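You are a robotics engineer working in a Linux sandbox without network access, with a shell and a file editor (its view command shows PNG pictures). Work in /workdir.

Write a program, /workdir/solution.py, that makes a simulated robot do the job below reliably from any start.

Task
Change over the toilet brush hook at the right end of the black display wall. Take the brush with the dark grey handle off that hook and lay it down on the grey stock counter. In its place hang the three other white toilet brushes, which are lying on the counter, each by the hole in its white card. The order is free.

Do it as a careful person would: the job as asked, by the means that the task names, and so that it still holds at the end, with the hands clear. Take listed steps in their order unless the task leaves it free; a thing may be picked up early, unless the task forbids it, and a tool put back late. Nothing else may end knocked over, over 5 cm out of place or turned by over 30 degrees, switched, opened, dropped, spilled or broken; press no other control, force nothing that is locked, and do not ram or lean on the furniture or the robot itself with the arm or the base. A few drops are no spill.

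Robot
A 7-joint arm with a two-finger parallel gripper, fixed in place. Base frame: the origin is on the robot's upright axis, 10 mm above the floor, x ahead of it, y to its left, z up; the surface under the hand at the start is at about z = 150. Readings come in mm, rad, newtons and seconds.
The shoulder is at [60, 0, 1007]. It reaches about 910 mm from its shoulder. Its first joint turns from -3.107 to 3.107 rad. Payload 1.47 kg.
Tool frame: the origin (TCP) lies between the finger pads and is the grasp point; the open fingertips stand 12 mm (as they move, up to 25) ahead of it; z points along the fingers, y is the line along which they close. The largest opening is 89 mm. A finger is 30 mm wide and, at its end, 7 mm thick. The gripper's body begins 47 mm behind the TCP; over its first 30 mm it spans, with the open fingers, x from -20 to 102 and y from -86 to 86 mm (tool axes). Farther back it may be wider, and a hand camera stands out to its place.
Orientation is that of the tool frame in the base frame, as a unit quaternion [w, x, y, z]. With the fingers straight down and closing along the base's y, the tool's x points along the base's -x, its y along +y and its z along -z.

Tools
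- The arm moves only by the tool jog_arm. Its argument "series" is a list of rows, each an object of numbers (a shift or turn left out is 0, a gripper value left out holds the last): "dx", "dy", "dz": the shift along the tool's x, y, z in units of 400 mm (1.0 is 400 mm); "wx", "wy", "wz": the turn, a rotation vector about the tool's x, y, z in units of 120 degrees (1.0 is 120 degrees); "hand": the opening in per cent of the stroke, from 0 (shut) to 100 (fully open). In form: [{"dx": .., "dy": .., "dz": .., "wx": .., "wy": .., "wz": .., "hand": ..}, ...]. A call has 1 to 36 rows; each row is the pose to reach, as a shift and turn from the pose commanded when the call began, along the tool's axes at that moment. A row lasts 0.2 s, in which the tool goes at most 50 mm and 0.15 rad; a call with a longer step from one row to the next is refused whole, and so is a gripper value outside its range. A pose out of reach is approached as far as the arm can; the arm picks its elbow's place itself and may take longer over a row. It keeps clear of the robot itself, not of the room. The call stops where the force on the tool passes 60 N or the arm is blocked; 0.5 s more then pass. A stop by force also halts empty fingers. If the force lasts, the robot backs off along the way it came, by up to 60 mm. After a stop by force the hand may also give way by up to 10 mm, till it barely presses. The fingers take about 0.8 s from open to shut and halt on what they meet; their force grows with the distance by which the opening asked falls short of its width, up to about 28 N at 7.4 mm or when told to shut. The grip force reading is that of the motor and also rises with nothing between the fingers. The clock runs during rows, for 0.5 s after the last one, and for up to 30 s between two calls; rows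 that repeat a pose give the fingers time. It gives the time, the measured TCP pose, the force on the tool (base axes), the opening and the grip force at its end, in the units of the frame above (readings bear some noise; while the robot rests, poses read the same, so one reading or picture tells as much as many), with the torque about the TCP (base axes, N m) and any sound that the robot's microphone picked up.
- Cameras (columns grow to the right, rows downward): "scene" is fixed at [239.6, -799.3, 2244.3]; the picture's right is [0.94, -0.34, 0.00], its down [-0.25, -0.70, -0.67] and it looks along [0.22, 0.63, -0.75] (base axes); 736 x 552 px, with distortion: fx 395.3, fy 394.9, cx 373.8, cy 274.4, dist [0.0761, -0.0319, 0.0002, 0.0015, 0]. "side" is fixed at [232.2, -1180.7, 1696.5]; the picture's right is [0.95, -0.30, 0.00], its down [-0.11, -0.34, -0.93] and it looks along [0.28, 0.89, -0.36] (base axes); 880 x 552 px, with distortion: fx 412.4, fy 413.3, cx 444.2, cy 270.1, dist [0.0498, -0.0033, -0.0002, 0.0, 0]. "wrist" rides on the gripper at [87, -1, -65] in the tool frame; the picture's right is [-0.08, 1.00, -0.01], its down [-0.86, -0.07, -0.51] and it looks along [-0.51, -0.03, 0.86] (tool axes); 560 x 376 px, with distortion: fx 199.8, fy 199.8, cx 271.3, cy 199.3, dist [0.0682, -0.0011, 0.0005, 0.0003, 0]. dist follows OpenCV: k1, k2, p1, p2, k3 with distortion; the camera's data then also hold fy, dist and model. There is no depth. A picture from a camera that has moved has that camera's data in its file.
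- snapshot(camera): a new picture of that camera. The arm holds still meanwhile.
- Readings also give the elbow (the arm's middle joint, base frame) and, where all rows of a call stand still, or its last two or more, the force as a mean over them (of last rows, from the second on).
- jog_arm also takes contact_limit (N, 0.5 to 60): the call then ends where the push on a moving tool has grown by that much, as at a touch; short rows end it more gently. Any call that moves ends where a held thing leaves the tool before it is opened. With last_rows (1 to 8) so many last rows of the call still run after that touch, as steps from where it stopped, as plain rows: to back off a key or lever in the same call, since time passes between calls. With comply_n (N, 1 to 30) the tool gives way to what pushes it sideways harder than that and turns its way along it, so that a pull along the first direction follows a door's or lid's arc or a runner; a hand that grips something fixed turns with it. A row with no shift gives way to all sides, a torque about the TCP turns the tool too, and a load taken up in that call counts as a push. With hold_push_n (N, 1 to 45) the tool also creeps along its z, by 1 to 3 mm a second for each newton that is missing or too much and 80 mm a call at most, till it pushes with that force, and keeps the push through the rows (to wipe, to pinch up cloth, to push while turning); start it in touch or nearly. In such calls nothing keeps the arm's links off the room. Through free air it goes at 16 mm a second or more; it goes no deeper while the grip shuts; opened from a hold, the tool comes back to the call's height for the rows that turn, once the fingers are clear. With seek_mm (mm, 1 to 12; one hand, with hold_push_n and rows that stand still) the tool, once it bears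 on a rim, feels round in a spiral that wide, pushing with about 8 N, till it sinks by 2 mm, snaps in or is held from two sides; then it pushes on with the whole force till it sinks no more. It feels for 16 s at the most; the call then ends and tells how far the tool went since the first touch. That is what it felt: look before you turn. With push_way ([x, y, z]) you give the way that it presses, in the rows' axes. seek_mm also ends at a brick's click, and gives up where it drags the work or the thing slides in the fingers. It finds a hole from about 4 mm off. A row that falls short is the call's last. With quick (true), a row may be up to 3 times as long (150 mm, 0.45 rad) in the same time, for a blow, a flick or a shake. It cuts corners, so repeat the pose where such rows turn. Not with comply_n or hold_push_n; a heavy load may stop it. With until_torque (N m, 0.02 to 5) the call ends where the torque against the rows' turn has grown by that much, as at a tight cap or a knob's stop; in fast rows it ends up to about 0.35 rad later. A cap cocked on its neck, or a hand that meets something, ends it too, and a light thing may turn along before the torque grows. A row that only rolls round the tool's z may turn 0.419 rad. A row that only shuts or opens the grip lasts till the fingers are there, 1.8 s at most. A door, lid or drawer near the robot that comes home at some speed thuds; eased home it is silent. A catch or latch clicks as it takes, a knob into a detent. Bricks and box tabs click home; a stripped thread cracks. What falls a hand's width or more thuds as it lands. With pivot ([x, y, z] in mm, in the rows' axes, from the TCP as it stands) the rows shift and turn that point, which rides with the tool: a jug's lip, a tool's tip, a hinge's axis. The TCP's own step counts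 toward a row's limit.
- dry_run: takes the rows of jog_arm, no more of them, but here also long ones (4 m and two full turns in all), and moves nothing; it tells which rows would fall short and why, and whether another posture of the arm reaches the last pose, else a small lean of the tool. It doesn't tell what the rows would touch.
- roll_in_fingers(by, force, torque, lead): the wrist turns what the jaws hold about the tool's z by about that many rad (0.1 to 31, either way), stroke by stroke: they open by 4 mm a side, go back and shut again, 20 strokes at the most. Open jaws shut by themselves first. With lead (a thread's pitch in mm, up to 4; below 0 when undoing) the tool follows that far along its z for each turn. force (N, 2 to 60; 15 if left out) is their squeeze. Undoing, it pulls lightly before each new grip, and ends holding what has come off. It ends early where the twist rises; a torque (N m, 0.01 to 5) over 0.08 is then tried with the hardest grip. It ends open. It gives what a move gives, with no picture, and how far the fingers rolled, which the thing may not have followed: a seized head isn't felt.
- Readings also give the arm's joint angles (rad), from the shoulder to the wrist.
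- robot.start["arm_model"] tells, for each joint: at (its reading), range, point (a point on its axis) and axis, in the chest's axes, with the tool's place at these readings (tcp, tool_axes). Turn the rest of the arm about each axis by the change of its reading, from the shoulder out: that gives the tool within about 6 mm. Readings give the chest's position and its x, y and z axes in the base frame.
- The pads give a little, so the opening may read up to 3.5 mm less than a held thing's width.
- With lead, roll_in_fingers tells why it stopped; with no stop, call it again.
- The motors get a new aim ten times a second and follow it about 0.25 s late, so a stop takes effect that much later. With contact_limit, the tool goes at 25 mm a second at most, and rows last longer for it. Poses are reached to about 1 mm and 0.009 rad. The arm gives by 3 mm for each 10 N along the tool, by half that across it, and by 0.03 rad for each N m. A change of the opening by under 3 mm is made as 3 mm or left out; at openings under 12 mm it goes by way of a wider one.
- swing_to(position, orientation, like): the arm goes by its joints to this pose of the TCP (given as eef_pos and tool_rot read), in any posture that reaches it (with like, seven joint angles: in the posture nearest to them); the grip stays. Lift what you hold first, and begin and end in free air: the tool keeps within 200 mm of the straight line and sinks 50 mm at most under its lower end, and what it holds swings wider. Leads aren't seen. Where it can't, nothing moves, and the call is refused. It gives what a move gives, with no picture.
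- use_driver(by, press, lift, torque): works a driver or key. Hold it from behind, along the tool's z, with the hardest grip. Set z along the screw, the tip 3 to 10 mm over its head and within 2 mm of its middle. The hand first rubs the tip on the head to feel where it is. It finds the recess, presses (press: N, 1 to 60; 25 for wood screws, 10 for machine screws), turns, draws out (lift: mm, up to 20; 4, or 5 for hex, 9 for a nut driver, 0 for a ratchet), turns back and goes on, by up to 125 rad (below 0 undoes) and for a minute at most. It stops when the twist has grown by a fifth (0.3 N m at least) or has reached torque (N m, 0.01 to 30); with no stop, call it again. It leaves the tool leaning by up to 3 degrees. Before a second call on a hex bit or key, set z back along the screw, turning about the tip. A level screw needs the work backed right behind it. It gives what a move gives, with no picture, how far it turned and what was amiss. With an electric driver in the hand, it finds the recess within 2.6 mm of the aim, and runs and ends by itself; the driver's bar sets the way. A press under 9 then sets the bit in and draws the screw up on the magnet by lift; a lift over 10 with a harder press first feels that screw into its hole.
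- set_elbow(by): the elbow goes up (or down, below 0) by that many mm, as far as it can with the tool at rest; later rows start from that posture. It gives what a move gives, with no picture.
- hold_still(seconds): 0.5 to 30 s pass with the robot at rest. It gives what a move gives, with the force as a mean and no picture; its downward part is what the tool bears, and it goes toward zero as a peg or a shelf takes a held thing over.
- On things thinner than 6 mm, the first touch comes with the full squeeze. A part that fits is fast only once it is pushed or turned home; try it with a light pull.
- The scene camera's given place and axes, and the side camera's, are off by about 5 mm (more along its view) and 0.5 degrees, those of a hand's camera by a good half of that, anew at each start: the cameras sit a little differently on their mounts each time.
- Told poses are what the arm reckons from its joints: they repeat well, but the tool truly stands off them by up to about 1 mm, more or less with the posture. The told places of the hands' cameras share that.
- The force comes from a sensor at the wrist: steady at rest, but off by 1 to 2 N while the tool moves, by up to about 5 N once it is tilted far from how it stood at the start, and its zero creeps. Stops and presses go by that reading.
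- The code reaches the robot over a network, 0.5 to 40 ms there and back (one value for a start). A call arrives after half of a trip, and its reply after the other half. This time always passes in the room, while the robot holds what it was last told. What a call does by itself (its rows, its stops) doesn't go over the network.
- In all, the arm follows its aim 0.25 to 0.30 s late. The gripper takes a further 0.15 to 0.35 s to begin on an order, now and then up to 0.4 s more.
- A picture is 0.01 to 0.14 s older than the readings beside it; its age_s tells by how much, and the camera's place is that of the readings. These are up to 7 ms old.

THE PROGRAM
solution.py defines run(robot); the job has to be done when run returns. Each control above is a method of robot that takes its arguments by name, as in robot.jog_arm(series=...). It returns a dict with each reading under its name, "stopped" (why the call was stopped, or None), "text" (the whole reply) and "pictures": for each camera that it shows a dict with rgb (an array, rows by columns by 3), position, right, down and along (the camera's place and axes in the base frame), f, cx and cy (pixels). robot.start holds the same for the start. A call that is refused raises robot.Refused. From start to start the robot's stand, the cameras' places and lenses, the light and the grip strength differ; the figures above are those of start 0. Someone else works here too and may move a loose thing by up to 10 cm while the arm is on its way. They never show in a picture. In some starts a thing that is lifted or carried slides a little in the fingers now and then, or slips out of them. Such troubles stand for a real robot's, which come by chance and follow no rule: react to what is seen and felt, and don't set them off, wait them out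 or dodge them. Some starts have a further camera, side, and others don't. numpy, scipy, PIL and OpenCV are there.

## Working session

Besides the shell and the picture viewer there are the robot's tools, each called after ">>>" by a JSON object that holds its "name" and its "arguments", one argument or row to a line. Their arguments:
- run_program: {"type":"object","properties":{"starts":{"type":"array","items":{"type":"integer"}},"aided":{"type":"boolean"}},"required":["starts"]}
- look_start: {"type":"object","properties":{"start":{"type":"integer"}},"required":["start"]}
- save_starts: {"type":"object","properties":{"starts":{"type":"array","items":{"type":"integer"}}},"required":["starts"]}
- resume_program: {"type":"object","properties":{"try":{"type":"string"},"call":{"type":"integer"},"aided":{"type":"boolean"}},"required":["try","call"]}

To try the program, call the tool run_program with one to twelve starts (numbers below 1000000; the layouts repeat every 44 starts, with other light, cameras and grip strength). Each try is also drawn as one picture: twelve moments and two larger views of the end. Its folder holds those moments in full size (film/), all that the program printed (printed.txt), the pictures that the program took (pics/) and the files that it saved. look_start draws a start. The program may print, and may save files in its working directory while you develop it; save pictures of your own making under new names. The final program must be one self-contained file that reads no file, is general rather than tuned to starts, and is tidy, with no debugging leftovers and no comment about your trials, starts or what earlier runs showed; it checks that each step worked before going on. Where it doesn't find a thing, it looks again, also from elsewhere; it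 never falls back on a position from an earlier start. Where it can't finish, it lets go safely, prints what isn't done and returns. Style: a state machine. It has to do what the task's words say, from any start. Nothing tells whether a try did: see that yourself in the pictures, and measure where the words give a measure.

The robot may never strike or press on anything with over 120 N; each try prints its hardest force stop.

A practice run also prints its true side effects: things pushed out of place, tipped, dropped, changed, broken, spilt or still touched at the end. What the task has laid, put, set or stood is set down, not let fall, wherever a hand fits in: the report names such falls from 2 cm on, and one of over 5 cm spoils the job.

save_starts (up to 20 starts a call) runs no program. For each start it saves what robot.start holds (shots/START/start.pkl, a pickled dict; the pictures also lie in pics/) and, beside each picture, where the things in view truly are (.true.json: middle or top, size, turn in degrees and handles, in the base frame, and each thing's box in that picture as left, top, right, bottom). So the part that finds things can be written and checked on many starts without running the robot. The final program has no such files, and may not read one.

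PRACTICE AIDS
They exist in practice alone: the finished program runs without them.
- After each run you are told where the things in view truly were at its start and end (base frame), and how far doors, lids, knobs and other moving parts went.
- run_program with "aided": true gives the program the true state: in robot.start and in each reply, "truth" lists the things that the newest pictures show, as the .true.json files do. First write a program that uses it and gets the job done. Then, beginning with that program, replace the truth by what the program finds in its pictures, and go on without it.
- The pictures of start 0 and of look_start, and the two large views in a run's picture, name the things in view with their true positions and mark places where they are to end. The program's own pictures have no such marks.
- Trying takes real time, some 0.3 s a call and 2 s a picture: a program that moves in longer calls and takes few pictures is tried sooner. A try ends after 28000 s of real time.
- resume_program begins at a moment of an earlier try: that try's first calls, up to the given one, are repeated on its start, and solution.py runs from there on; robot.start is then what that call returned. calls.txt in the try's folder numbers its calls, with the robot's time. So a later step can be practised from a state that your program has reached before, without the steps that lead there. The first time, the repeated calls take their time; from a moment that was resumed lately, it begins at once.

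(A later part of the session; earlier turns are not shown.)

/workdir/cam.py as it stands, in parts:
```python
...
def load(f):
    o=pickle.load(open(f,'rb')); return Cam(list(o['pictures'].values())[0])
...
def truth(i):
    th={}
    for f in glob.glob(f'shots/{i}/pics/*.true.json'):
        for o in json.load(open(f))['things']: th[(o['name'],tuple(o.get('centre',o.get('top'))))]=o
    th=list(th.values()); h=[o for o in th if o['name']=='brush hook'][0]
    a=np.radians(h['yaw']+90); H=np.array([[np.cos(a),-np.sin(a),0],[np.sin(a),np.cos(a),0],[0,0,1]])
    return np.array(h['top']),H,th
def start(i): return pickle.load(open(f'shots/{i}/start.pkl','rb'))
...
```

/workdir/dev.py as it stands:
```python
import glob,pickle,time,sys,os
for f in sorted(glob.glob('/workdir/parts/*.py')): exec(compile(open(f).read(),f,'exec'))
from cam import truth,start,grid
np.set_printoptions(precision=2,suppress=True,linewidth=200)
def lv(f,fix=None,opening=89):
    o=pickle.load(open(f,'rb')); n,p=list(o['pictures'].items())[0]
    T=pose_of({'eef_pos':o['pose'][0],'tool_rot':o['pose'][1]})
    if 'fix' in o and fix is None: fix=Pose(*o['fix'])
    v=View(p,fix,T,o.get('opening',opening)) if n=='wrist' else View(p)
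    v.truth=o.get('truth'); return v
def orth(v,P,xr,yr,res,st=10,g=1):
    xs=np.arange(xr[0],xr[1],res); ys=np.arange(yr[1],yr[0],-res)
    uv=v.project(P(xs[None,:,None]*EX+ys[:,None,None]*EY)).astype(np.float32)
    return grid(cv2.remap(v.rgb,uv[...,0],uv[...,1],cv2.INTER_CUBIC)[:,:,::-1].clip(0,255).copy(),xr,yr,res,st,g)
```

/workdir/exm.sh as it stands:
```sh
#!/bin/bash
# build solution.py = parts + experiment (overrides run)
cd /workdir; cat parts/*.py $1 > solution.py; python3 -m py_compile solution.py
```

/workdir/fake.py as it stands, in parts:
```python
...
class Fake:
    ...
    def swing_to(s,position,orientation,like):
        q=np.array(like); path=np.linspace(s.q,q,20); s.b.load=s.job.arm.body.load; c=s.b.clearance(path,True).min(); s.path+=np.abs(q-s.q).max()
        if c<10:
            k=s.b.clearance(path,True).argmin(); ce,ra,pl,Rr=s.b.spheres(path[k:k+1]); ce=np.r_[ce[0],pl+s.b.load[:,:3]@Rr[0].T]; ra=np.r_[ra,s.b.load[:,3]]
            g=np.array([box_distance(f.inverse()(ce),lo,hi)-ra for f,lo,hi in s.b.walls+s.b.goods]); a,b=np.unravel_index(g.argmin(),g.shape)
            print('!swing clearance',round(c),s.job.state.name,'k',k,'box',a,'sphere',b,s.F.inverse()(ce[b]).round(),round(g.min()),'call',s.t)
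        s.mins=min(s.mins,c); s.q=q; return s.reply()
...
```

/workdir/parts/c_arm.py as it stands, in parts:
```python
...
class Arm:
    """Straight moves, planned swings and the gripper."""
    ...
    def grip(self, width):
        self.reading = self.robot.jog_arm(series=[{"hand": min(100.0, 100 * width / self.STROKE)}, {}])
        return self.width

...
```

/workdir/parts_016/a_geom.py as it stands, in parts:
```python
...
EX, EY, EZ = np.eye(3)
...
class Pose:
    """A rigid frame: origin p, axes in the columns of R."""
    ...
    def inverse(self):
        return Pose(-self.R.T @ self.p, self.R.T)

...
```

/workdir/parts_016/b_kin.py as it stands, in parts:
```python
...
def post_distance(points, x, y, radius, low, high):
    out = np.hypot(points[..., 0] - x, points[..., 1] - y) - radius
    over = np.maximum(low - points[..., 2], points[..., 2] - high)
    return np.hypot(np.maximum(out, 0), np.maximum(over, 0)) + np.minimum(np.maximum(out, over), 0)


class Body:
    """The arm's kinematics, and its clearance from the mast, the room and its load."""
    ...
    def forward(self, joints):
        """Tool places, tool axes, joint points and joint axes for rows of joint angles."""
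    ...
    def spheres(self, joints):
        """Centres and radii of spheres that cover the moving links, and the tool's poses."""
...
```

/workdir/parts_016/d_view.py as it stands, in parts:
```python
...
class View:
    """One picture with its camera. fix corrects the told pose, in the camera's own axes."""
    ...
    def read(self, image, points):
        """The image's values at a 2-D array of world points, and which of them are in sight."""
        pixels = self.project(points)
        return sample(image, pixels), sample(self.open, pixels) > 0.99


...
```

>>> {"name": "run_program", "arguments": {
  "starts": [21,105],
  "aided": true
}}

```text
start 21: the program ran to its end; ended at 274 s after 112 calls; force stops 0; side effects: none; picture: runs/018_start21/film.png
truly, at the start (base frame, mm): rim brush middle [418.0, 219.0, 1463.0], turned -93.0 degrees; orange-handled curved toilet brush middle [376.0, -487.0, 930.0], turned 87.0 degrees; brush hook top [527.0, 230.0, 1667.0], turned -93.0 degrees; orange-handled curved toilet brush middle [451.0, -320.0, 929.0], turned 87.0 degrees; brown-handled curved toilet brush middle [321.0, -392.0, 928.0], turned -93.0 degrees
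truly, at the end (base frame, mm): rim brush middle [418.0, 219.0, 1463.0], turned -93.0 degrees; orange-handled curved toilet brush middle [376.0, -487.0, 930.0], turned 87.0 degrees; brush hook top [527.0, 230.0, 1667.0], turned -93.0 degrees; orange-handled curved toilet brush middle [451.0, -320.0, 929.0], turned 87.0 degrees; brown-handled curved toilet brush middle [321.0, -392.0, 928.0], turned -93.0 degrees; brush ticket holder middle [402.0, 244.0, 1761.0], turned to 0.0 degrees (shut 0.0, open 80.0); boxed squeegee middle [507.0, 385.0, 1762.0], turned -93.0 degrees; boxed squeegee middle [548.0, 385.0, 1762.0], turned -93.0 degrees; boxed squeegee middle [589.0, 384.0, 1762.0], turned -93.0 degrees; boxed squeegee middle [630.0, 382.0, 1762.0], turned -93.0 degrees; squeegee ticket holder middle [318.0, 396.0, 1918.0], turned to 0.0 degrees (shut 0.0, open 120.0)
truly, parts that move: top stock counter drawer slides from 0 (shut) to 475 (open) mm: 0 at the start, 0 to 0 on the way, 0 at the end; second stock counter drawer slides from 0 (shut) to 475 (open) mm: 0 at the start, 0 to 0 on the way, 0 at the end; light switch rocker turns from -7 (shut) to 7 (open) degrees: 7 at the start, 7 to 7 on the way, 7 at the end; brush ticket holder turns from 0 (shut) to 80 (open) degrees: 0 at the start, 0 to 0 on the way, 0 at the end; squeegee ticket holder turns from 0 (shut) to 120 (open) degrees: 0 at the start, 0 to 0 on the way, 0 at the end; second squeegee ticket holder turns from 0 (shut) to 120 (open) degrees: 0 at the start, 0 to 0 on the way, 0 at the end

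start 105: the program ran to its end; ended at 184 s after 93 calls; force stops 0; side effects: none; picture: runs/018_start105/film.png
truly, at the start (base frame, mm): rim brush middle [519.0, -115.0, 1452.0], turned -134.0 degrees; orange-handled curved toilet brush middle [26.0, -624.0, 918.0], turned 46.0 degrees; brush hook top [608.0, -179.0, 1655.0], turned -134.0 degrees; orange-handled curved toilet brush middle [193.0, -547.0, 917.0], turned 46.0 degrees; brown-handled curved toilet brush middle [46.0, -516.0, 916.0], turned -134.0 degrees
truly, at the end (base frame, mm): rim brush middle [519.0, -115.0, 1452.0], turned -134.0 degrees; orange-handled curved toilet brush middle [26.0, -624.0, 918.0], turned 46.0 degrees; brush hook top [608.0, -179.0, 1655.0], turned -134.0 degrees; orange-handled curved toilet brush middle [193.0, -547.0, 917.0], turned 46.0 degrees; brown-handled curved toilet brush middle [46.0, -516.0, 916.0], turned -134.0 degrees; brush ticket holder middle [523.0, -85.0, 1749.0], turned to 8.7 degrees (shut 0.0, open 80.0); boxed squeegee middle [694.0, -49.0, 1750.0], turned -134.0 degrees; boxed squeegee middle [725.0, -75.0, 1750.0], turned -134.0 degrees; boxed squeegee middle [755.0, -103.0, 1750.0], turned -134.0 degrees; boxed squeegee middle [784.0, -131.0, 1750.0], turned -134.0 degrees; squeegee ticket holder middle [558.0, 82.0, 1906.0], turned to 0.0 degrees (shut 0.0, open 120.0)
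truly, parts that move: top stock counter drawer slides from 0 (shut) to 475 (open) mm: 0 at the start, 0 to 0 on the way, 0 at the end; light switch rocker turns from -7 (shut) to 7 (open) degrees: 7 at the start, 7 to 7 on the way, 7 at the end; brush ticket holder turns from 0 (shut) to 80 (open) degrees: 8.7 at the start, 8.7 to 8.7 on the way, 8.7 at the end; squeegee ticket holder turns from 0 (shut) to 120 (open) degrees: 0 at the start, 0 to 0 on the way, 0 at the end; second squeegee ticket holder turns from 0 (shut) to 120 (open) degrees: 0 at the start, 0 to 0 on the way, 0 at the end; mop ticket holder turns from 0 (shut) to 120 (open) degrees: 0 at the start, 0 to 0 on the way, 0 at the end
```

```bash
cd /workdir && cat > t20.py <<'E'
exec(open('dev.py').read())
for r in sys.argv[1:]:
    rec=pickle.load(open(f'runs/{r}/rec.pkl','rb')); b=Body(start(int(r.split('start')[1])%44)); print(r,len(rec)); E=[]
    for i,(tag,q0,q,res,dt,p,rot,st) in enumerate(rec):
        e=None if res is None else np.abs(res-q).max()
        if e is None or e>.3 or tag!='first': print(i,tag,'dq',np.abs(q-q0).max().round(1),q,'->',None if res is None else res-q,round(dt,1),st or '')
        else: E.append((q[0],res[0]-q[0],e))
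    E=np.array(E); print(np.percentile(E[:,2],(10,50,90)),np.corrcoef(E[:,0],E[:,1])[0,1], E[:,1].mean())
print(b.limits.T)
E
python3 t20.py 018_start21 018_start105 | sed 's/  */ /g'
```

```text
018_start21 111
39 first dq 1.5 [ 1.9 -0.77 -0.3 1.8 -2.38 1.33 1.12] -> [-1.15 0.12 0.36 -0.08 0.47 -0.58 0.34] 2.0 
40 again dq 1.1 [ 1.9 -0.77 -0.3 1.8 -2.38 1.33 1.12] -> [-0.1 0.03 0.03 -0.01 0.05 -0.05 0.05] 1.9 
69 first dq 1.6 [ 1.94 -0.81 -0.3 1.88 -2.4 1.38 1.13] -> [-1.16 0.12 0.37 -0.08 0.47 -0.6 0.37] 2.0 
70 again dq 1.2 [ 1.94 -0.81 -0.3 1.88 -2.4 1.38 1.13] -> [-0.1 0.02 0.02 -0.01 0.05 -0.06 0.05] 2.0 
96 first dq 2.8 [ 1.82 -0.68 -0.3 1.78 -2.46 1.56 1.03] -> [-0.39 0.62 0.11 -0.68 3.45 -2.88 -3.08] 5.0 
97 again dq 3.4 [ 1.82 -0.68 -0.3 1.78 -2.46 1.56 1.03] -> [-0.11 0.02 0.04 -0.01 0.06 -0.04 0.04] 5.3 
[0.01 0.04 0.1 ] -0.5883977127921134 -0.005495909171164643
018_start105 92
[0.01 0.04 0.1 ] -0.6898157703814042 0.006119073994268146
[[-3.05 -2.02 -3.05 -0.05 -3.05 -1.66 -3.05]
 [ 3.05 2.06 3.05 3.16 3.05 3.11 3.05]]
```

```bash
cd /workdir && cat > t21.py <<'E'
exec(open('dev.py').read())
def desc(b,q0,q):
    Q=np.linspace(q0,q,30); ce,ra,pl,R=b.spheres(Q)
    bulge=np.linalg.norm(pl-np.linspace(pl[0],pl[-1],30),axis=1).max(); sink=min(pl[0,2],pl[-1,2])-pl[:,2].min()
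    o=f'bulge {bulge:.0f} sink {sink:.0f}'
    for n,post in zip(('post','head'),b.MAST):
        g=post_distance(ce-b.chest,*post)-ra; k,s=np.unravel_index(g.argmin(),g.shape); o+=f' {n} {g.min():.0f} s{s} k{k}'
        if n=='head': o+=str((ce[k,s]-b.chest).round())
    return o
if __name__=='__main__':
  for r in sys.argv[1:]:
    rec=pickle.load(open(f'runs/{r}/rec.pkl','rb')); b=Body(start(int(r.split('start')[1])%44))
    for i,(tag,q0,q,res,dt,p,rot,st) in enumerate(rec):
        e=9 if res is None else np.abs(res-q).max()
        if q[0]>1.6 and np.abs(q-q0).max()>1: print(i,'BAD' if e>.3 else '',q0,desc(b,q0,q),round(dt,1))
  print(desc(b,np.array([-1.23,-0.13,-0.08,1.96,2.,2.02,-1.37]),np.array([-1.67,-0.8,0,2.29,1.67,2.38,-1.15])))
  print(desc(b,np.array([-1.55,-0.64,-0.01,2.21,2.05,2.23,-1.22]),np.array([-1.67,-0.8,0,2.29,2.07,2.38,-1.15])))
E
python3 t21.py 018_start21 | sed 's/  */ /g'
```

```text
12 [ 0.34 -0.45 0.06 1.52 -1.6 1.55 0.67] bulge 26 sink 0 post 85 s3 k0 head 43 s7 k27[149. 103. 483.] 2.4
23 [ 0.47 -0.39 -0.09 1.37 -2.01 1.22 1.09] bulge 16 sink 0 post 100 s0 k0 head 38 s8 k29[129. 176. 506.] 2.3
39 BAD [ 0.42 -0.41 0.02 1.38 -1.49 1.79 0.61] bulge 48 sink 0 post 94 s3 k0 head 42 s7 k29[148. 110. 476.] 2.0
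40 [ 0.76 -0.66 0.06 1.72 -1.91 0.75 1.46] bulge 25 sink 0 post 100 s0 k0 head 22 s6 k0[ 80. 46. 453.] 1.9
52 [ 0.68 -0.54 -0.2 1.51 -2.13 1.36 1.17] bulge 40 sink 0 post 100 s0 k0 head 36 s8 k29[126. 181. 502.] 2.3
69 BAD [ 0.38 -0.44 0.01 1.44 -1.58 1.85 0.58] bulge 58 sink 0 post 91 s3 k0 head 41 s8 k29[130. 180. 488.] 2.0
70 [ 0.78 -0.69 0.07 1.79 -1.94 0.78 1.49] bulge 26 sink 0 post 100 s0 k0 head 21 s7 k5[124. 98. 482.] 2.0
81 [ 0.57 -0.41 -0.12 1.43 -1.93 1.53 1.06] bulge 31 sink 0 post 100 s0 k0 head 36 s8 k29[126. 175. 505.] 2.3
96 BAD [-0.97 -0.05 0.44 0.93 -0.88 2.3 0.1 ] bulge 91 sink 0 post 76 s2 k8 head 40 s7 k29[149. 137. 474.] 5.0
97 [ 1.43 -0.06 -0.19 1.1 0.99 -1.32 -2.05] bulge 334 sink 62 post 96 s3 k0 head 5 s8 k16[ 90. 198. 571.] 5.3
108 [ 0.63 -0.6 -0.12 1.73 -2.15 1.42 1.04] bulge 25 sink 0 post 100 s0 k0 head 36 s7 k29[143. 112. 476.] 2.9
bulge 36 sink 0 post 36 s3 k21 head 89 s4 k19[ 54. 38. 350.]
bulge 3 sink 0 post 35 s3 k0 head 91 s4 k0[ 57. 60. 344.]
```

```bash
cd /workdir && cat > ex7.py <<'E'
def run(robot):
    np.set_printoptions(precision=2, suppress=True, linewidth=200)
    a=Arm(robot); b=a.body; a.grip(40); rng=np.random.default_rng(0)
    def go(q):
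        q=np.array(q,float); p,R,_,_=b.forward(q); x,y,z,w=Rotation.from_matrix(R[0]).as_quat().tolist()
        try:
            a.reading=robot.swing_to(position=p[0].tolist(),orientation=[w,x,y,z],like=q.tolist())
            return round(float(np.abs(a.joints-q).max()),2)
        except robot.Refused as e: return 9
    def force(q):
        for _ in range(5):
            if go(q+rng.normal(size=7)*.0*_)<.3: return
        print("stuck")
    A=np.array([0.42,-0.41,0.02,1.38,-1.49,1.79,0.61]); B=np.array([1.9,-0.77,-0.3,1.8,-2.38,1.33,1.12]); A2=np.array([-0.97,-0.05,0.44,0.93,-0.88,2.3,0.1])
    C=np.array([-1.23,-0.13,-0.08,1.96,2.,2.02,-1.37]); T=np.array([-1.67,-0.8,0,2.29,2.07,2.38,-1.15]); T2=T.copy(); T2[4]=1.67
    def test(tag,P,Q,n,reps,noise=0):
        out=[]
        for _ in range(reps):
            force(P); Q2=Q+noise*rng.normal(size=7); out.append([go(q) for q in np.linspace(P,Q2,n+1)[1:]])
        print(tag,n,noise,*out)
    test("AB",A,B,1,5); test("AB",A,B,1,8,.02); test("AB",A,B,3,6,.02); test("A2B",A2,B,1,4,.02)
    force(A); force(A2); go([-1,0,0,1.8,1,1.7,-1.4])
    test("CT",C,T,1,8,.02); test("CT2",C,T2,1,4); test("CT2",C,T2,1,8,.02); test("CT2",C,T2,3,6,.02)
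E
./exm.sh ex7.py
```

```text
(no output)
```

>>> {"name": "run_program", "arguments": {
  "starts": [21],
  "aided": true
}}

```text
start 21: the program ran to its end; ended at 214 s after 129 calls; force stops 1, the hardest at 60 N; side effects: none; picture: runs/019_start21/film.png
truly, at the start (base frame, mm): rim brush middle [418.0, 219.0, 1463.0], turned -93.0 degrees; orange-handled curved toilet brush middle [376.0, -487.0, 930.0], turned 87.0 degrees; brush hook top [527.0, 230.0, 1667.0], turned -93.0 degrees; orange-handled curved toilet brush middle [451.0, -320.0, 929.0], turned 87.0 degrees; brown-handled curved toilet brush middle [321.0, -392.0, 928.0], turned -93.0 degrees
truly, at the end (base frame, mm): rim brush middle [418.0, 219.0, 1463.0], turned -93.0 degrees; orange-handled curved toilet brush middle [376.0, -487.0, 930.0], turned 87.0 degrees; brush hook top [527.0, 230.0, 1667.0], turned -93.0 degrees; orange-handled curved toilet brush middle [451.0, -320.0, 929.0], turned 87.0 degrees; brown-handled curved toilet brush middle [321.0, -392.0, 928.0], turned -93.0 degrees
truly, parts that move: brush ticket holder turns from 0 (shut) to 80 (open) degrees: 0 at the start, 0 to 0 on the way, 0 at the end; squeegee ticket holder turns from 0 (shut) to 120 (open) degrees: 0 at the start, 0 to 0 on the way, 0 at the end; second squeegee ticket holder turns from 0 (shut) to 120 (open) degrees: 0 at the start, 0 to 0 on the way, 0 at the end; mop ticket holder turns from 0 (shut) to 120 (open) degrees: 0 at the start, 0 to 0 on the way, 0 at the end; light switch rocker turns from -7 (shut) to 7 (open) degrees: 7 at the start, 7 to 7 on the way, 7 at the end
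AB 1 0 [1.13] [1.14] [1.13] [1.14] [1.14]
AB 1 0.02 [1.14] [1.19] [0.1] [1.16] [1.14] [1.13] [1.12] [0.1]
AB 3 0.02 [0.04, 0.09, 0.1] [0.04, 0.1, 0.1] [0.02, 0.09, 0.1] [0.02, 0.1, 0.1] [0.04, 0.1, 0.1] [0.06, 0.1, 0.1]
A2B 1 0.02 [3.34] [3.36] [2.29] [3.37]
CT 1 0.02 [9] [0.09] [9] [9] [9] [0.05] [9] [0.09]
CT2 1 0 [9] [9] [9] [9]
CT2 1 0.02 [9] [0.1] [0.1] [9] [9] [0.05] [0.1] [0.11]
CT2 3 0.02 [0.08, 0.09, 0.11] [0.07, 0.09, 0.1] [0.07, 0.09, 9] [0.07, 0.09, 9] [0.06, 0.09, 9] [0.09, 0.09, 9]
```

```bash
cd /workdir && cat > t22.py <<'E'
exec(open('dev.py').read())
X=[];Y=[]
for r in ('018_start21','018_start105'):
    rec=pickle.load(open(f'runs/{r}/rec.pkl','rb')); b=Body(start(int(r.split('start')[1])%44))
    for i,(tag,q0,q,res,dt,p,rot,st) in enumerate(rec):
        if res is None or np.abs(res-q).max()>.3: continue
        pl,R,pt,ax=b.forward(q); J=np.concatenate([np.cross(ax,pl[:,None]-pt)/300,ax],axis=2)[0]; n=np.linalg.svd(J)[0][:,6]
        X.append(np.r_[n@(q-b.limits.mean(axis=1)),n@(q-q0),n]); Y.append(n@(res-q))
X=np.array(X);Y=np.array(Y)
for k in (1,2,9):
    c=np.linalg.lstsq(X[:,:k],Y,rcond=None)[0]; print(c.round(3).tolist(),Y.std().round(3),(Y-X[:,:k]@c).std().round(3))
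b=Body(start(13))
for q in ([-0.9,-0.7,-0.48,2.13,1.5,1.42,-1.52],[-0.96,-0.7,0.38,1.68,-0.58,0.39,0.75],[-0.23,-0.94,0.39,2.34,-1.62,1.2,1.57],[-1.24,-1.48,0.52,2.45,-0.72,0.3,1.18]):
    ce,ra,_,_=b.spheres(np.array([q])); O,H,_=truth(13); print(ce[0,3].round(),Pose(O,H).inverse()(ce[0,3]).round(),[(post_distance(ce-b.chest,*post)-ra)[0,:6].round() for post in b.MAST])
E
python3 t22.py; grep -h 'VIA 2' runs/013*/printed.txt | sed 's/  */ /g' | cut -c1-150 | head -12
```

```text
[-0.039] 0.08 0.061
[-0.034, -0.015] 0.08 0.06
[-0.031, -0.023, -0.276, -0.187, -0.313, -0.01, -0.17, 0.033, -0.103] 0.08 0.053
[ -54.  105. 1261.] [-678. -274. -404.] [array([100.,  32., -60., -46.,  33., 138.]), array([411., 316., 204., 156.,  95., 128.])]
[ -11.  135. 1262.] [-670. -221. -403.] [array([100.,  33., -54., -30.,  16., 106.]), array([411., 316., 204., 155.,  71.,  56.])]
[-138.   67. 1219.] [-707. -361. -446.] [array([100.,  42.,  28., -16., -28.,  40.]), array([411., 342., 256., 198., 134., 137.])]
[  -9.  280. 1079.] [-775. -121. -586.] [array([100.,   9.,  16.,  17.,  77., 111.]), array([411., 415., 402., 340., 272., 246.])]
VIA 2 lack 0 off 0.09 [63. 20.] [ 0.53 -0.61 -0.54 1.74 -1.33 2.22 1.65] [ 2.35 -0.92 -0.3 2.51 -2.51 2.46 1.02]
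VIA 2 lack 4 off 1.53 [36. 54.] [ 1.71 -0.82 -0.3 2.57 -2.48 1.71 1.71] [-2.64 -1.44 0.6 2.03 1.01 1.72 -0.19]
VIA 2 lack 0 off 0.0 [63. 23.] [-0.76 -0.16 -0.17 1.14 -1.18 1.71 0.01] [ 2.34 -0.93 -0.3 2.52 -2.52 2.44 1.02]
VIA 2 lack 0 off 0.0 [63. 23.] [ 0.21 -0.41 -0.18 1.6 -1.6 1.93 0.35] [ 2.34 -0.93 -0.3 2.52 -2.52 2.44 1.02]
VIA 2 lack 0 off 0.11 [50. 50.] [ 0. -0.59 -0.02 1.88 -1.27 1.25 0.92] [ 0.64 -1.13 0.3 2.48 -1.72 1.19 1.55]
VIA 2 lack 1 off 1.29 [31. 51.] [ 1.1 -0.81 -0.1 2.56 -2.46 1.36 2.03] [-1.56 -0.57 0.6 2.03 -0.06 1.1 0.68]
VIA 2 lack 0 off 0.04 [69. 45.] [-0.02 -0.04 -0.26 1.78 -0.81 1.7 1.79] [ 0.57 -1.12 0.3 2.41 -1.6 1.12 1.46]
```

```bash
cd /workdir && grep -n -B4 -A3 'blocked' runs/017_start110/log.txt | sed 's/  */ /g' | cut -c1-150 | head -9;  grep -n -B14 -m1 'blocked' runs/017_start101/log.txt | sed 's/  */ /g' | cut -c1-150; grep '^==' runs/017_start110/log.txt | sed -n 7,8p;  grep '^==' runs/017_start101/log.txt | sed -n 13,14p; cat > ex8.py <<'E'
def run(robot):
    s=robot.start; print({k:s.get(k) for k in ("joint angles","elbow","eef_pos","force","stopped","time")})
E
./exm.sh ex8.py; awk '$2>205&&$2<235' runs/017_start110/calls.txt | tr '\n' ';'; echo; awk '$2>350&&$2<395' runs/017_start101/calls.txt | tr '\n' ';'
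```

```text
117- held [0.84, 0.92, 0.95] hole [203.2 0.2 159.4] d [ 0.3 -1.5 -3.5] [ 0.7 -1.7 0.8] 19.1
118-== HANG 178.3
119- attitude [ 0. 13. 0.]
120-VIA 1 lack 0 off 0.55 [-12. 63.]
121:HANG: a move was stopped: stopped in row 10: the arm was blocked (upper arm on something outside); the commanded pose is now the measured one
122-== LAY_DOWN 185.8
123-VIA 1 lack 0 off 0.26 [15. 63.]
124- go _glide True 7 s want [-1.2 -0.1 0. 1.6 -0.4 1.4 1. ] err [ 1.6 0.5 -1.9 0. 0.5 -0.1 -0.3] cost [0. 1.1] 
--
230- pic 63
231- held [0.8, 0.96, 0.95] hole [202.1 -0.5 172.2] d [ 6.3 -0.7 -2. ] [0.5 1.2 0.1] 18.9
232-== HANG 363.1
233- attitude [ 0. 13. 0.]
234-VIA 1 lack 0 off 1.19 [39. 67.]
235- TIGHT 9 168 [-1.24 -1.48 0.52 2.45 -0.72 0.3 1.18]
236- go _glide True 10 s want [ 0.7 -0.8 0. 2.4 -2. 1.9 1.5] err [-1.9 -0.7 0.5 0.1 1.2 -1.5 -0.2] cost [0. 7.4] 
237- pic 64
238- held [0.95, 0.97, 0.95] hole [190.8 -3.8 194.8] d [ 4.9 0.2 -4.7] [1.4 4.6 0.6] 18.9
239- pic 65
240- held [0.77, 0.97, 0.95] hole [190.5 -4. 195.4] d [ 0.2 0.4 -1.8] [ 0.1 -0.3 -0. ] 18.9
241- hole at [-43.4 -1.7 13.4] [-0.4, 1.0, -2.6]
242- pic 66
243- held [0.67, 0.97, 0.95] hole [191.3 -4.3 195. ] d [ 0.4 0. -0.4] [ 0.1 -0.2 0.1] 18.9
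244: MISS stopped in row 9: the arm was blocked (forearm on something outside); the commanded pose is now the measured one
== HANG 178.3
== LAY_DOWN 185.8
== HANG 363.1
== LAY_DOWN 459.9
113 206.0 s jog_arm;114 212.6 s jog_arm;115 213.9 s jog_arm;116 215.5 s jog_arm;117 217.0 s jog_arm;118 218.2 s jog_arm;119 221.6 s jog_arm;120 221.6 s snapshot;121 223.8 s jog_arm;122 223.8 s snapshot;123 226.2 s jog_arm;124 226.2 s snapshot;125 231.4 s jog_arm;126 231.4 s snapshot;127 233.6 s jog_arm;128 233.6 s snapshot;129 234.4 s jog_arm;
200 352.3 s jog_arm;201 352.3 s snapshot;202 354.4 s jog_arm;203 354.5 s snapshot;204 355.2 s jog_arm;205 358.2 s jog_arm;206 359.9 s jog_arm;207 361.5 s jog_arm;208 363.1 s jog_arm;209 363.1 s snapshot;210 368.4 s jog_arm;211 372.7 s jog_arm;212 373.6 s set_elbow;213 373.6 s snapshot;214 378.6 s jog_arm;215 378.6 s snapshot;216 379.8 s jog_arm;217 382.9 s jog_arm;218 382.9 s snapshot;219 389.9 s jog_arm;220 391.0 s jog_arm;221 391.0 s snapshot;222 392.2 s jog_arm;
```

```bash
cd /workdir && awk '$2>177&&$2<187' runs/017_start110/calls.txt | tr '\n' ';'
```

```text
96 178.3 s jog_arm;97 178.3 s snapshot;98 183.3 s jog_arm;99 185.8 s jog_arm;
```

>>> {"name": "resume_program", "arguments": {
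  "try": "runs/017_start101",
  "call": 217
}}

```text
start 101: the program ran to its end; ended at 383 s after 0 calls; force stops 0; side effects: brush is still touched; picture: runs/020_start101/film.png
truly, at the start (base frame, mm): rim brush middle [522.0, -136.0, 1462.0], turned -137.0 degrees; orange-handled curved toilet brush middle [-1.0, -611.0, 929.0], turned 43.0 degrees; brush hook top [608.0, -204.0, 1665.0], turned -137.0 degrees; orange-handled curved toilet brush middle [170.0, -545.0, 928.0], turned 42.0 degrees; brown-handled curved toilet brush middle [26.0, -505.0, 927.0], turned -137.0 degrees
truly, at the end (base frame, mm): rim brush middle [-310.0, -743.0, 931.0], turned 138.0 degrees; orange-handled curved toilet brush middle [447.0, -56.0, 1475.0], turned -136.0 degrees; brush hook top [608.0, -204.0, 1665.0], turned -137.0 degrees; orange-handled curved toilet brush middle [572.0, -162.0, 1447.0], turned 42.0 degrees; brown-handled curved toilet brush middle [604.0, -196.0, 1446.0], turned 42.0 degrees; brush ticket holder middle [530.0, -104.0, 1760.0], turned to 12.5 degrees (shut 0.0, open 80.0); boxed squeegee middle [702.0, -80.0, 1761.0], turned -137.0 degrees
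truly, parts that move: top stock counter drawer slides from 0 (shut) to 475 (open) mm: 0 at the start, 0 to 0 on the way, 0 at the end; light switch rocker turns from -7 (shut) to 7 (open) degrees: 7 at the start, 7 to 7 on the way, 7 at the end; brush ticket holder turns from 0 (shut) to 80 (open) degrees: 12.5 at the start, 12.5 to 12.5 on the way, 12.5 at the end; squeegee ticket holder turns from 0 (shut) to 120 (open) degrees: 0 at the start, 0 to 0 on the way, 0 at the end; second squeegee ticket holder turns from 0 (shut) to 120 (open) degrees: 0 at the start, 0 to 0 on the way, 0 at the end; mop ticket holder turns from 0 (shut) to 120 (open) degrees: 0 at the start, 0 to 0 on the way, 0 at the end; second stock counter drawer slides from 0 (shut) to 475 (open) mm: 0 at the start, 0 to 0 on the way, 0 at the end
{'joint angles': [-1.351, -1.438, 0.579, 2.417, -0.712, -0.068, 1.422], 'elbow': [25.9, 284.0, 1089.0], 'eef_pos': [425.3, -23.5, 1423.9], 'force': [-0.3, 1.2, -2.7], 'stopped': 'stopped in row 9: the arm was blocked (forearm on something outside); the commanded pose is now the measured one', 'time': 382.9}
```

>>> {"name": "resume_program", "arguments": {
  "try": "runs/017_start110",
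  "call": 99
}}

```text
start 110: the program ran to its end; ended at 186 s after 0 calls; force stops 0; side effects: brush is still touched; picture: runs/021_start110/film.png
truly, at the start (base frame, mm): rim brush middle [591.0, -140.0, 1464.0], turned -128.0 degrees; orange-handled curved toilet brush middle [148.0, -691.0, 931.0], turned 52.0 degrees; brush hook top [687.0, -194.0, 1667.0], turned -128.0 degrees; orange-handled curved toilet brush middle [306.0, -599.0, 929.0], turned 51.0 degrees; brown-handled curved toilet brush middle [158.0, -581.0, 929.0], turned -128.0 degrees
truly, at the end (base frame, mm): rim brush middle [40.0, -872.0, 933.0], turned -123.0 degrees; stock counter worktop top [-76.0, -1030.0, 918.0], turned -128.0 degrees; orange-handled curved toilet brush middle [148.0, -691.0, 931.0], turned 52.0 degrees; brush hook top [687.0, -194.0, 1667.0], turned -128.0 degrees; orange-handled curved toilet brush middle [258.0, -501.0, 1334.0], turned 8.0 degrees; brown-handled curved toilet brush middle [158.0, -581.0, 929.0], turned -128.0 degrees
truly, parts that move: top stock counter drawer slides from 0 (shut) to 475 (open) mm: 0 at the start, 0 to 0 on the way, 0 at the end; light switch rocker turns from -7 (shut) to 7 (open) degrees: 7 at the start, 7 to 7 on the way, 7 at the end; brush ticket holder turns from 0 (shut) to 80 (open) degrees: 0 at the start, 0 to 0 on the way, 0 at the end; squeegee ticket holder turns from 0 (shut) to 120 (open) degrees: 0 at the start, 0 to 0 on the way, 0 at the end; second squeegee ticket holder turns from 0 (shut) to 120 (open) degrees: 0 at the start, 0 to 0 on the way, 0 at the end; mop ticket holder turns from 0 (shut) to 120 (open) degrees: 0 at the start, 0 to 0 on the way, 0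 at the end
{'joint angles': [0.894, 0.784, -2.433, 1.972, 0.679, 0.733, -0.223], 'elbow': [198.0, 118.0, 1243.0], 'eef_pos': [245.8, -455.0, 1330.0], 'force': [0.1, 1.5, -2.6], 'stopped': 'stopped in row 10: the arm was blocked (upper arm on something outside); the commanded pose is now the measured one', 'time': 185.8}
```

```bash
cd /workdir && ls runs/020_start101/film runs/021*/film | tr '\n' ' '; python3 - <<'E'
import cv2,numpy as np,glob
ims=[cv2.imread(sorted(glob.glob(f'runs/{r}/film/*'))[-1]) for r in ('020_start101','021_start110')]
print([i.shape for i in ims]); cv2.imwrite('v/a.png',np.hstack([cv2.resize(i,(736,552)) for i in ims]))
E
```

```text
runs/020_start101/film: 00_0s.png 01_18s.png 02_45s.png 03_64s.png 04_94s.png 05_114s.png 06_149s.png 07_178s.png 08_232s.png 09_272s.png 10_343s.png 11_383s.png  runs/021_start110/film: 00_0s.png 01_12s.png 02_25s.png 03_49s.png 04_62s.png 05_74s.png 06_90s.png 07_104s.png 08_120s.png 09_146s.png 10_168s.png 11_186s.png [(400, 640, 3), (400, 640, 3)]
```

View /workdir/v/a.png

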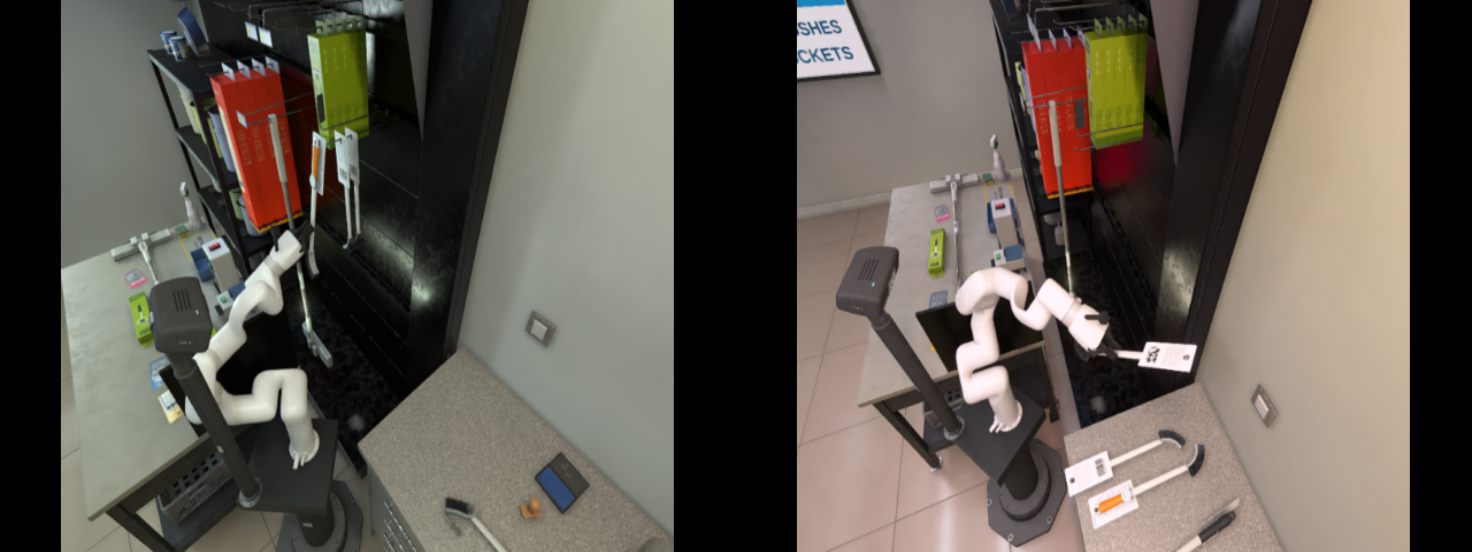

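```bash
cd /workdir && cat > t23.py <<'E'
exec(open('dev.py').read())
ims=[]; n=0
for i in range(60):
    s=start(i)
    if 'side' not in s['pictures']: continue
    O,H,th=truth(i); F=Pose(O,H)
    if i%44 not in (0,3,13,14,15,17,18,19,22,6,21): continue
    for c in ('scene','side'):
        v=View(s['pictures'][c]); im=orth(v,F*Pose((0,45,0),np.array([EX,EZ,-EY]).T),(-1000,-250),(-900,-350),2,100,.6); cv2.putText(im,f'{i} {c}',(30,40),0,.6,(0,255,255)); ims.append(im)
    n+=1
    if n==6: break
cv2.imwrite('v/a.png',np.vstack([np.hstack(ims[i:i+4]) for i in range(0,len(ims)//4*4,4)]))
print({o['name'] for i in range(44) for o in truth(i)[2]})
E
python3 t23.py
```

```text
{'brush hook', 'stock counter worktop', 'brown-handled curved toilet brush', 'orange-handled curved toilet brush', 'rim brush'}
```

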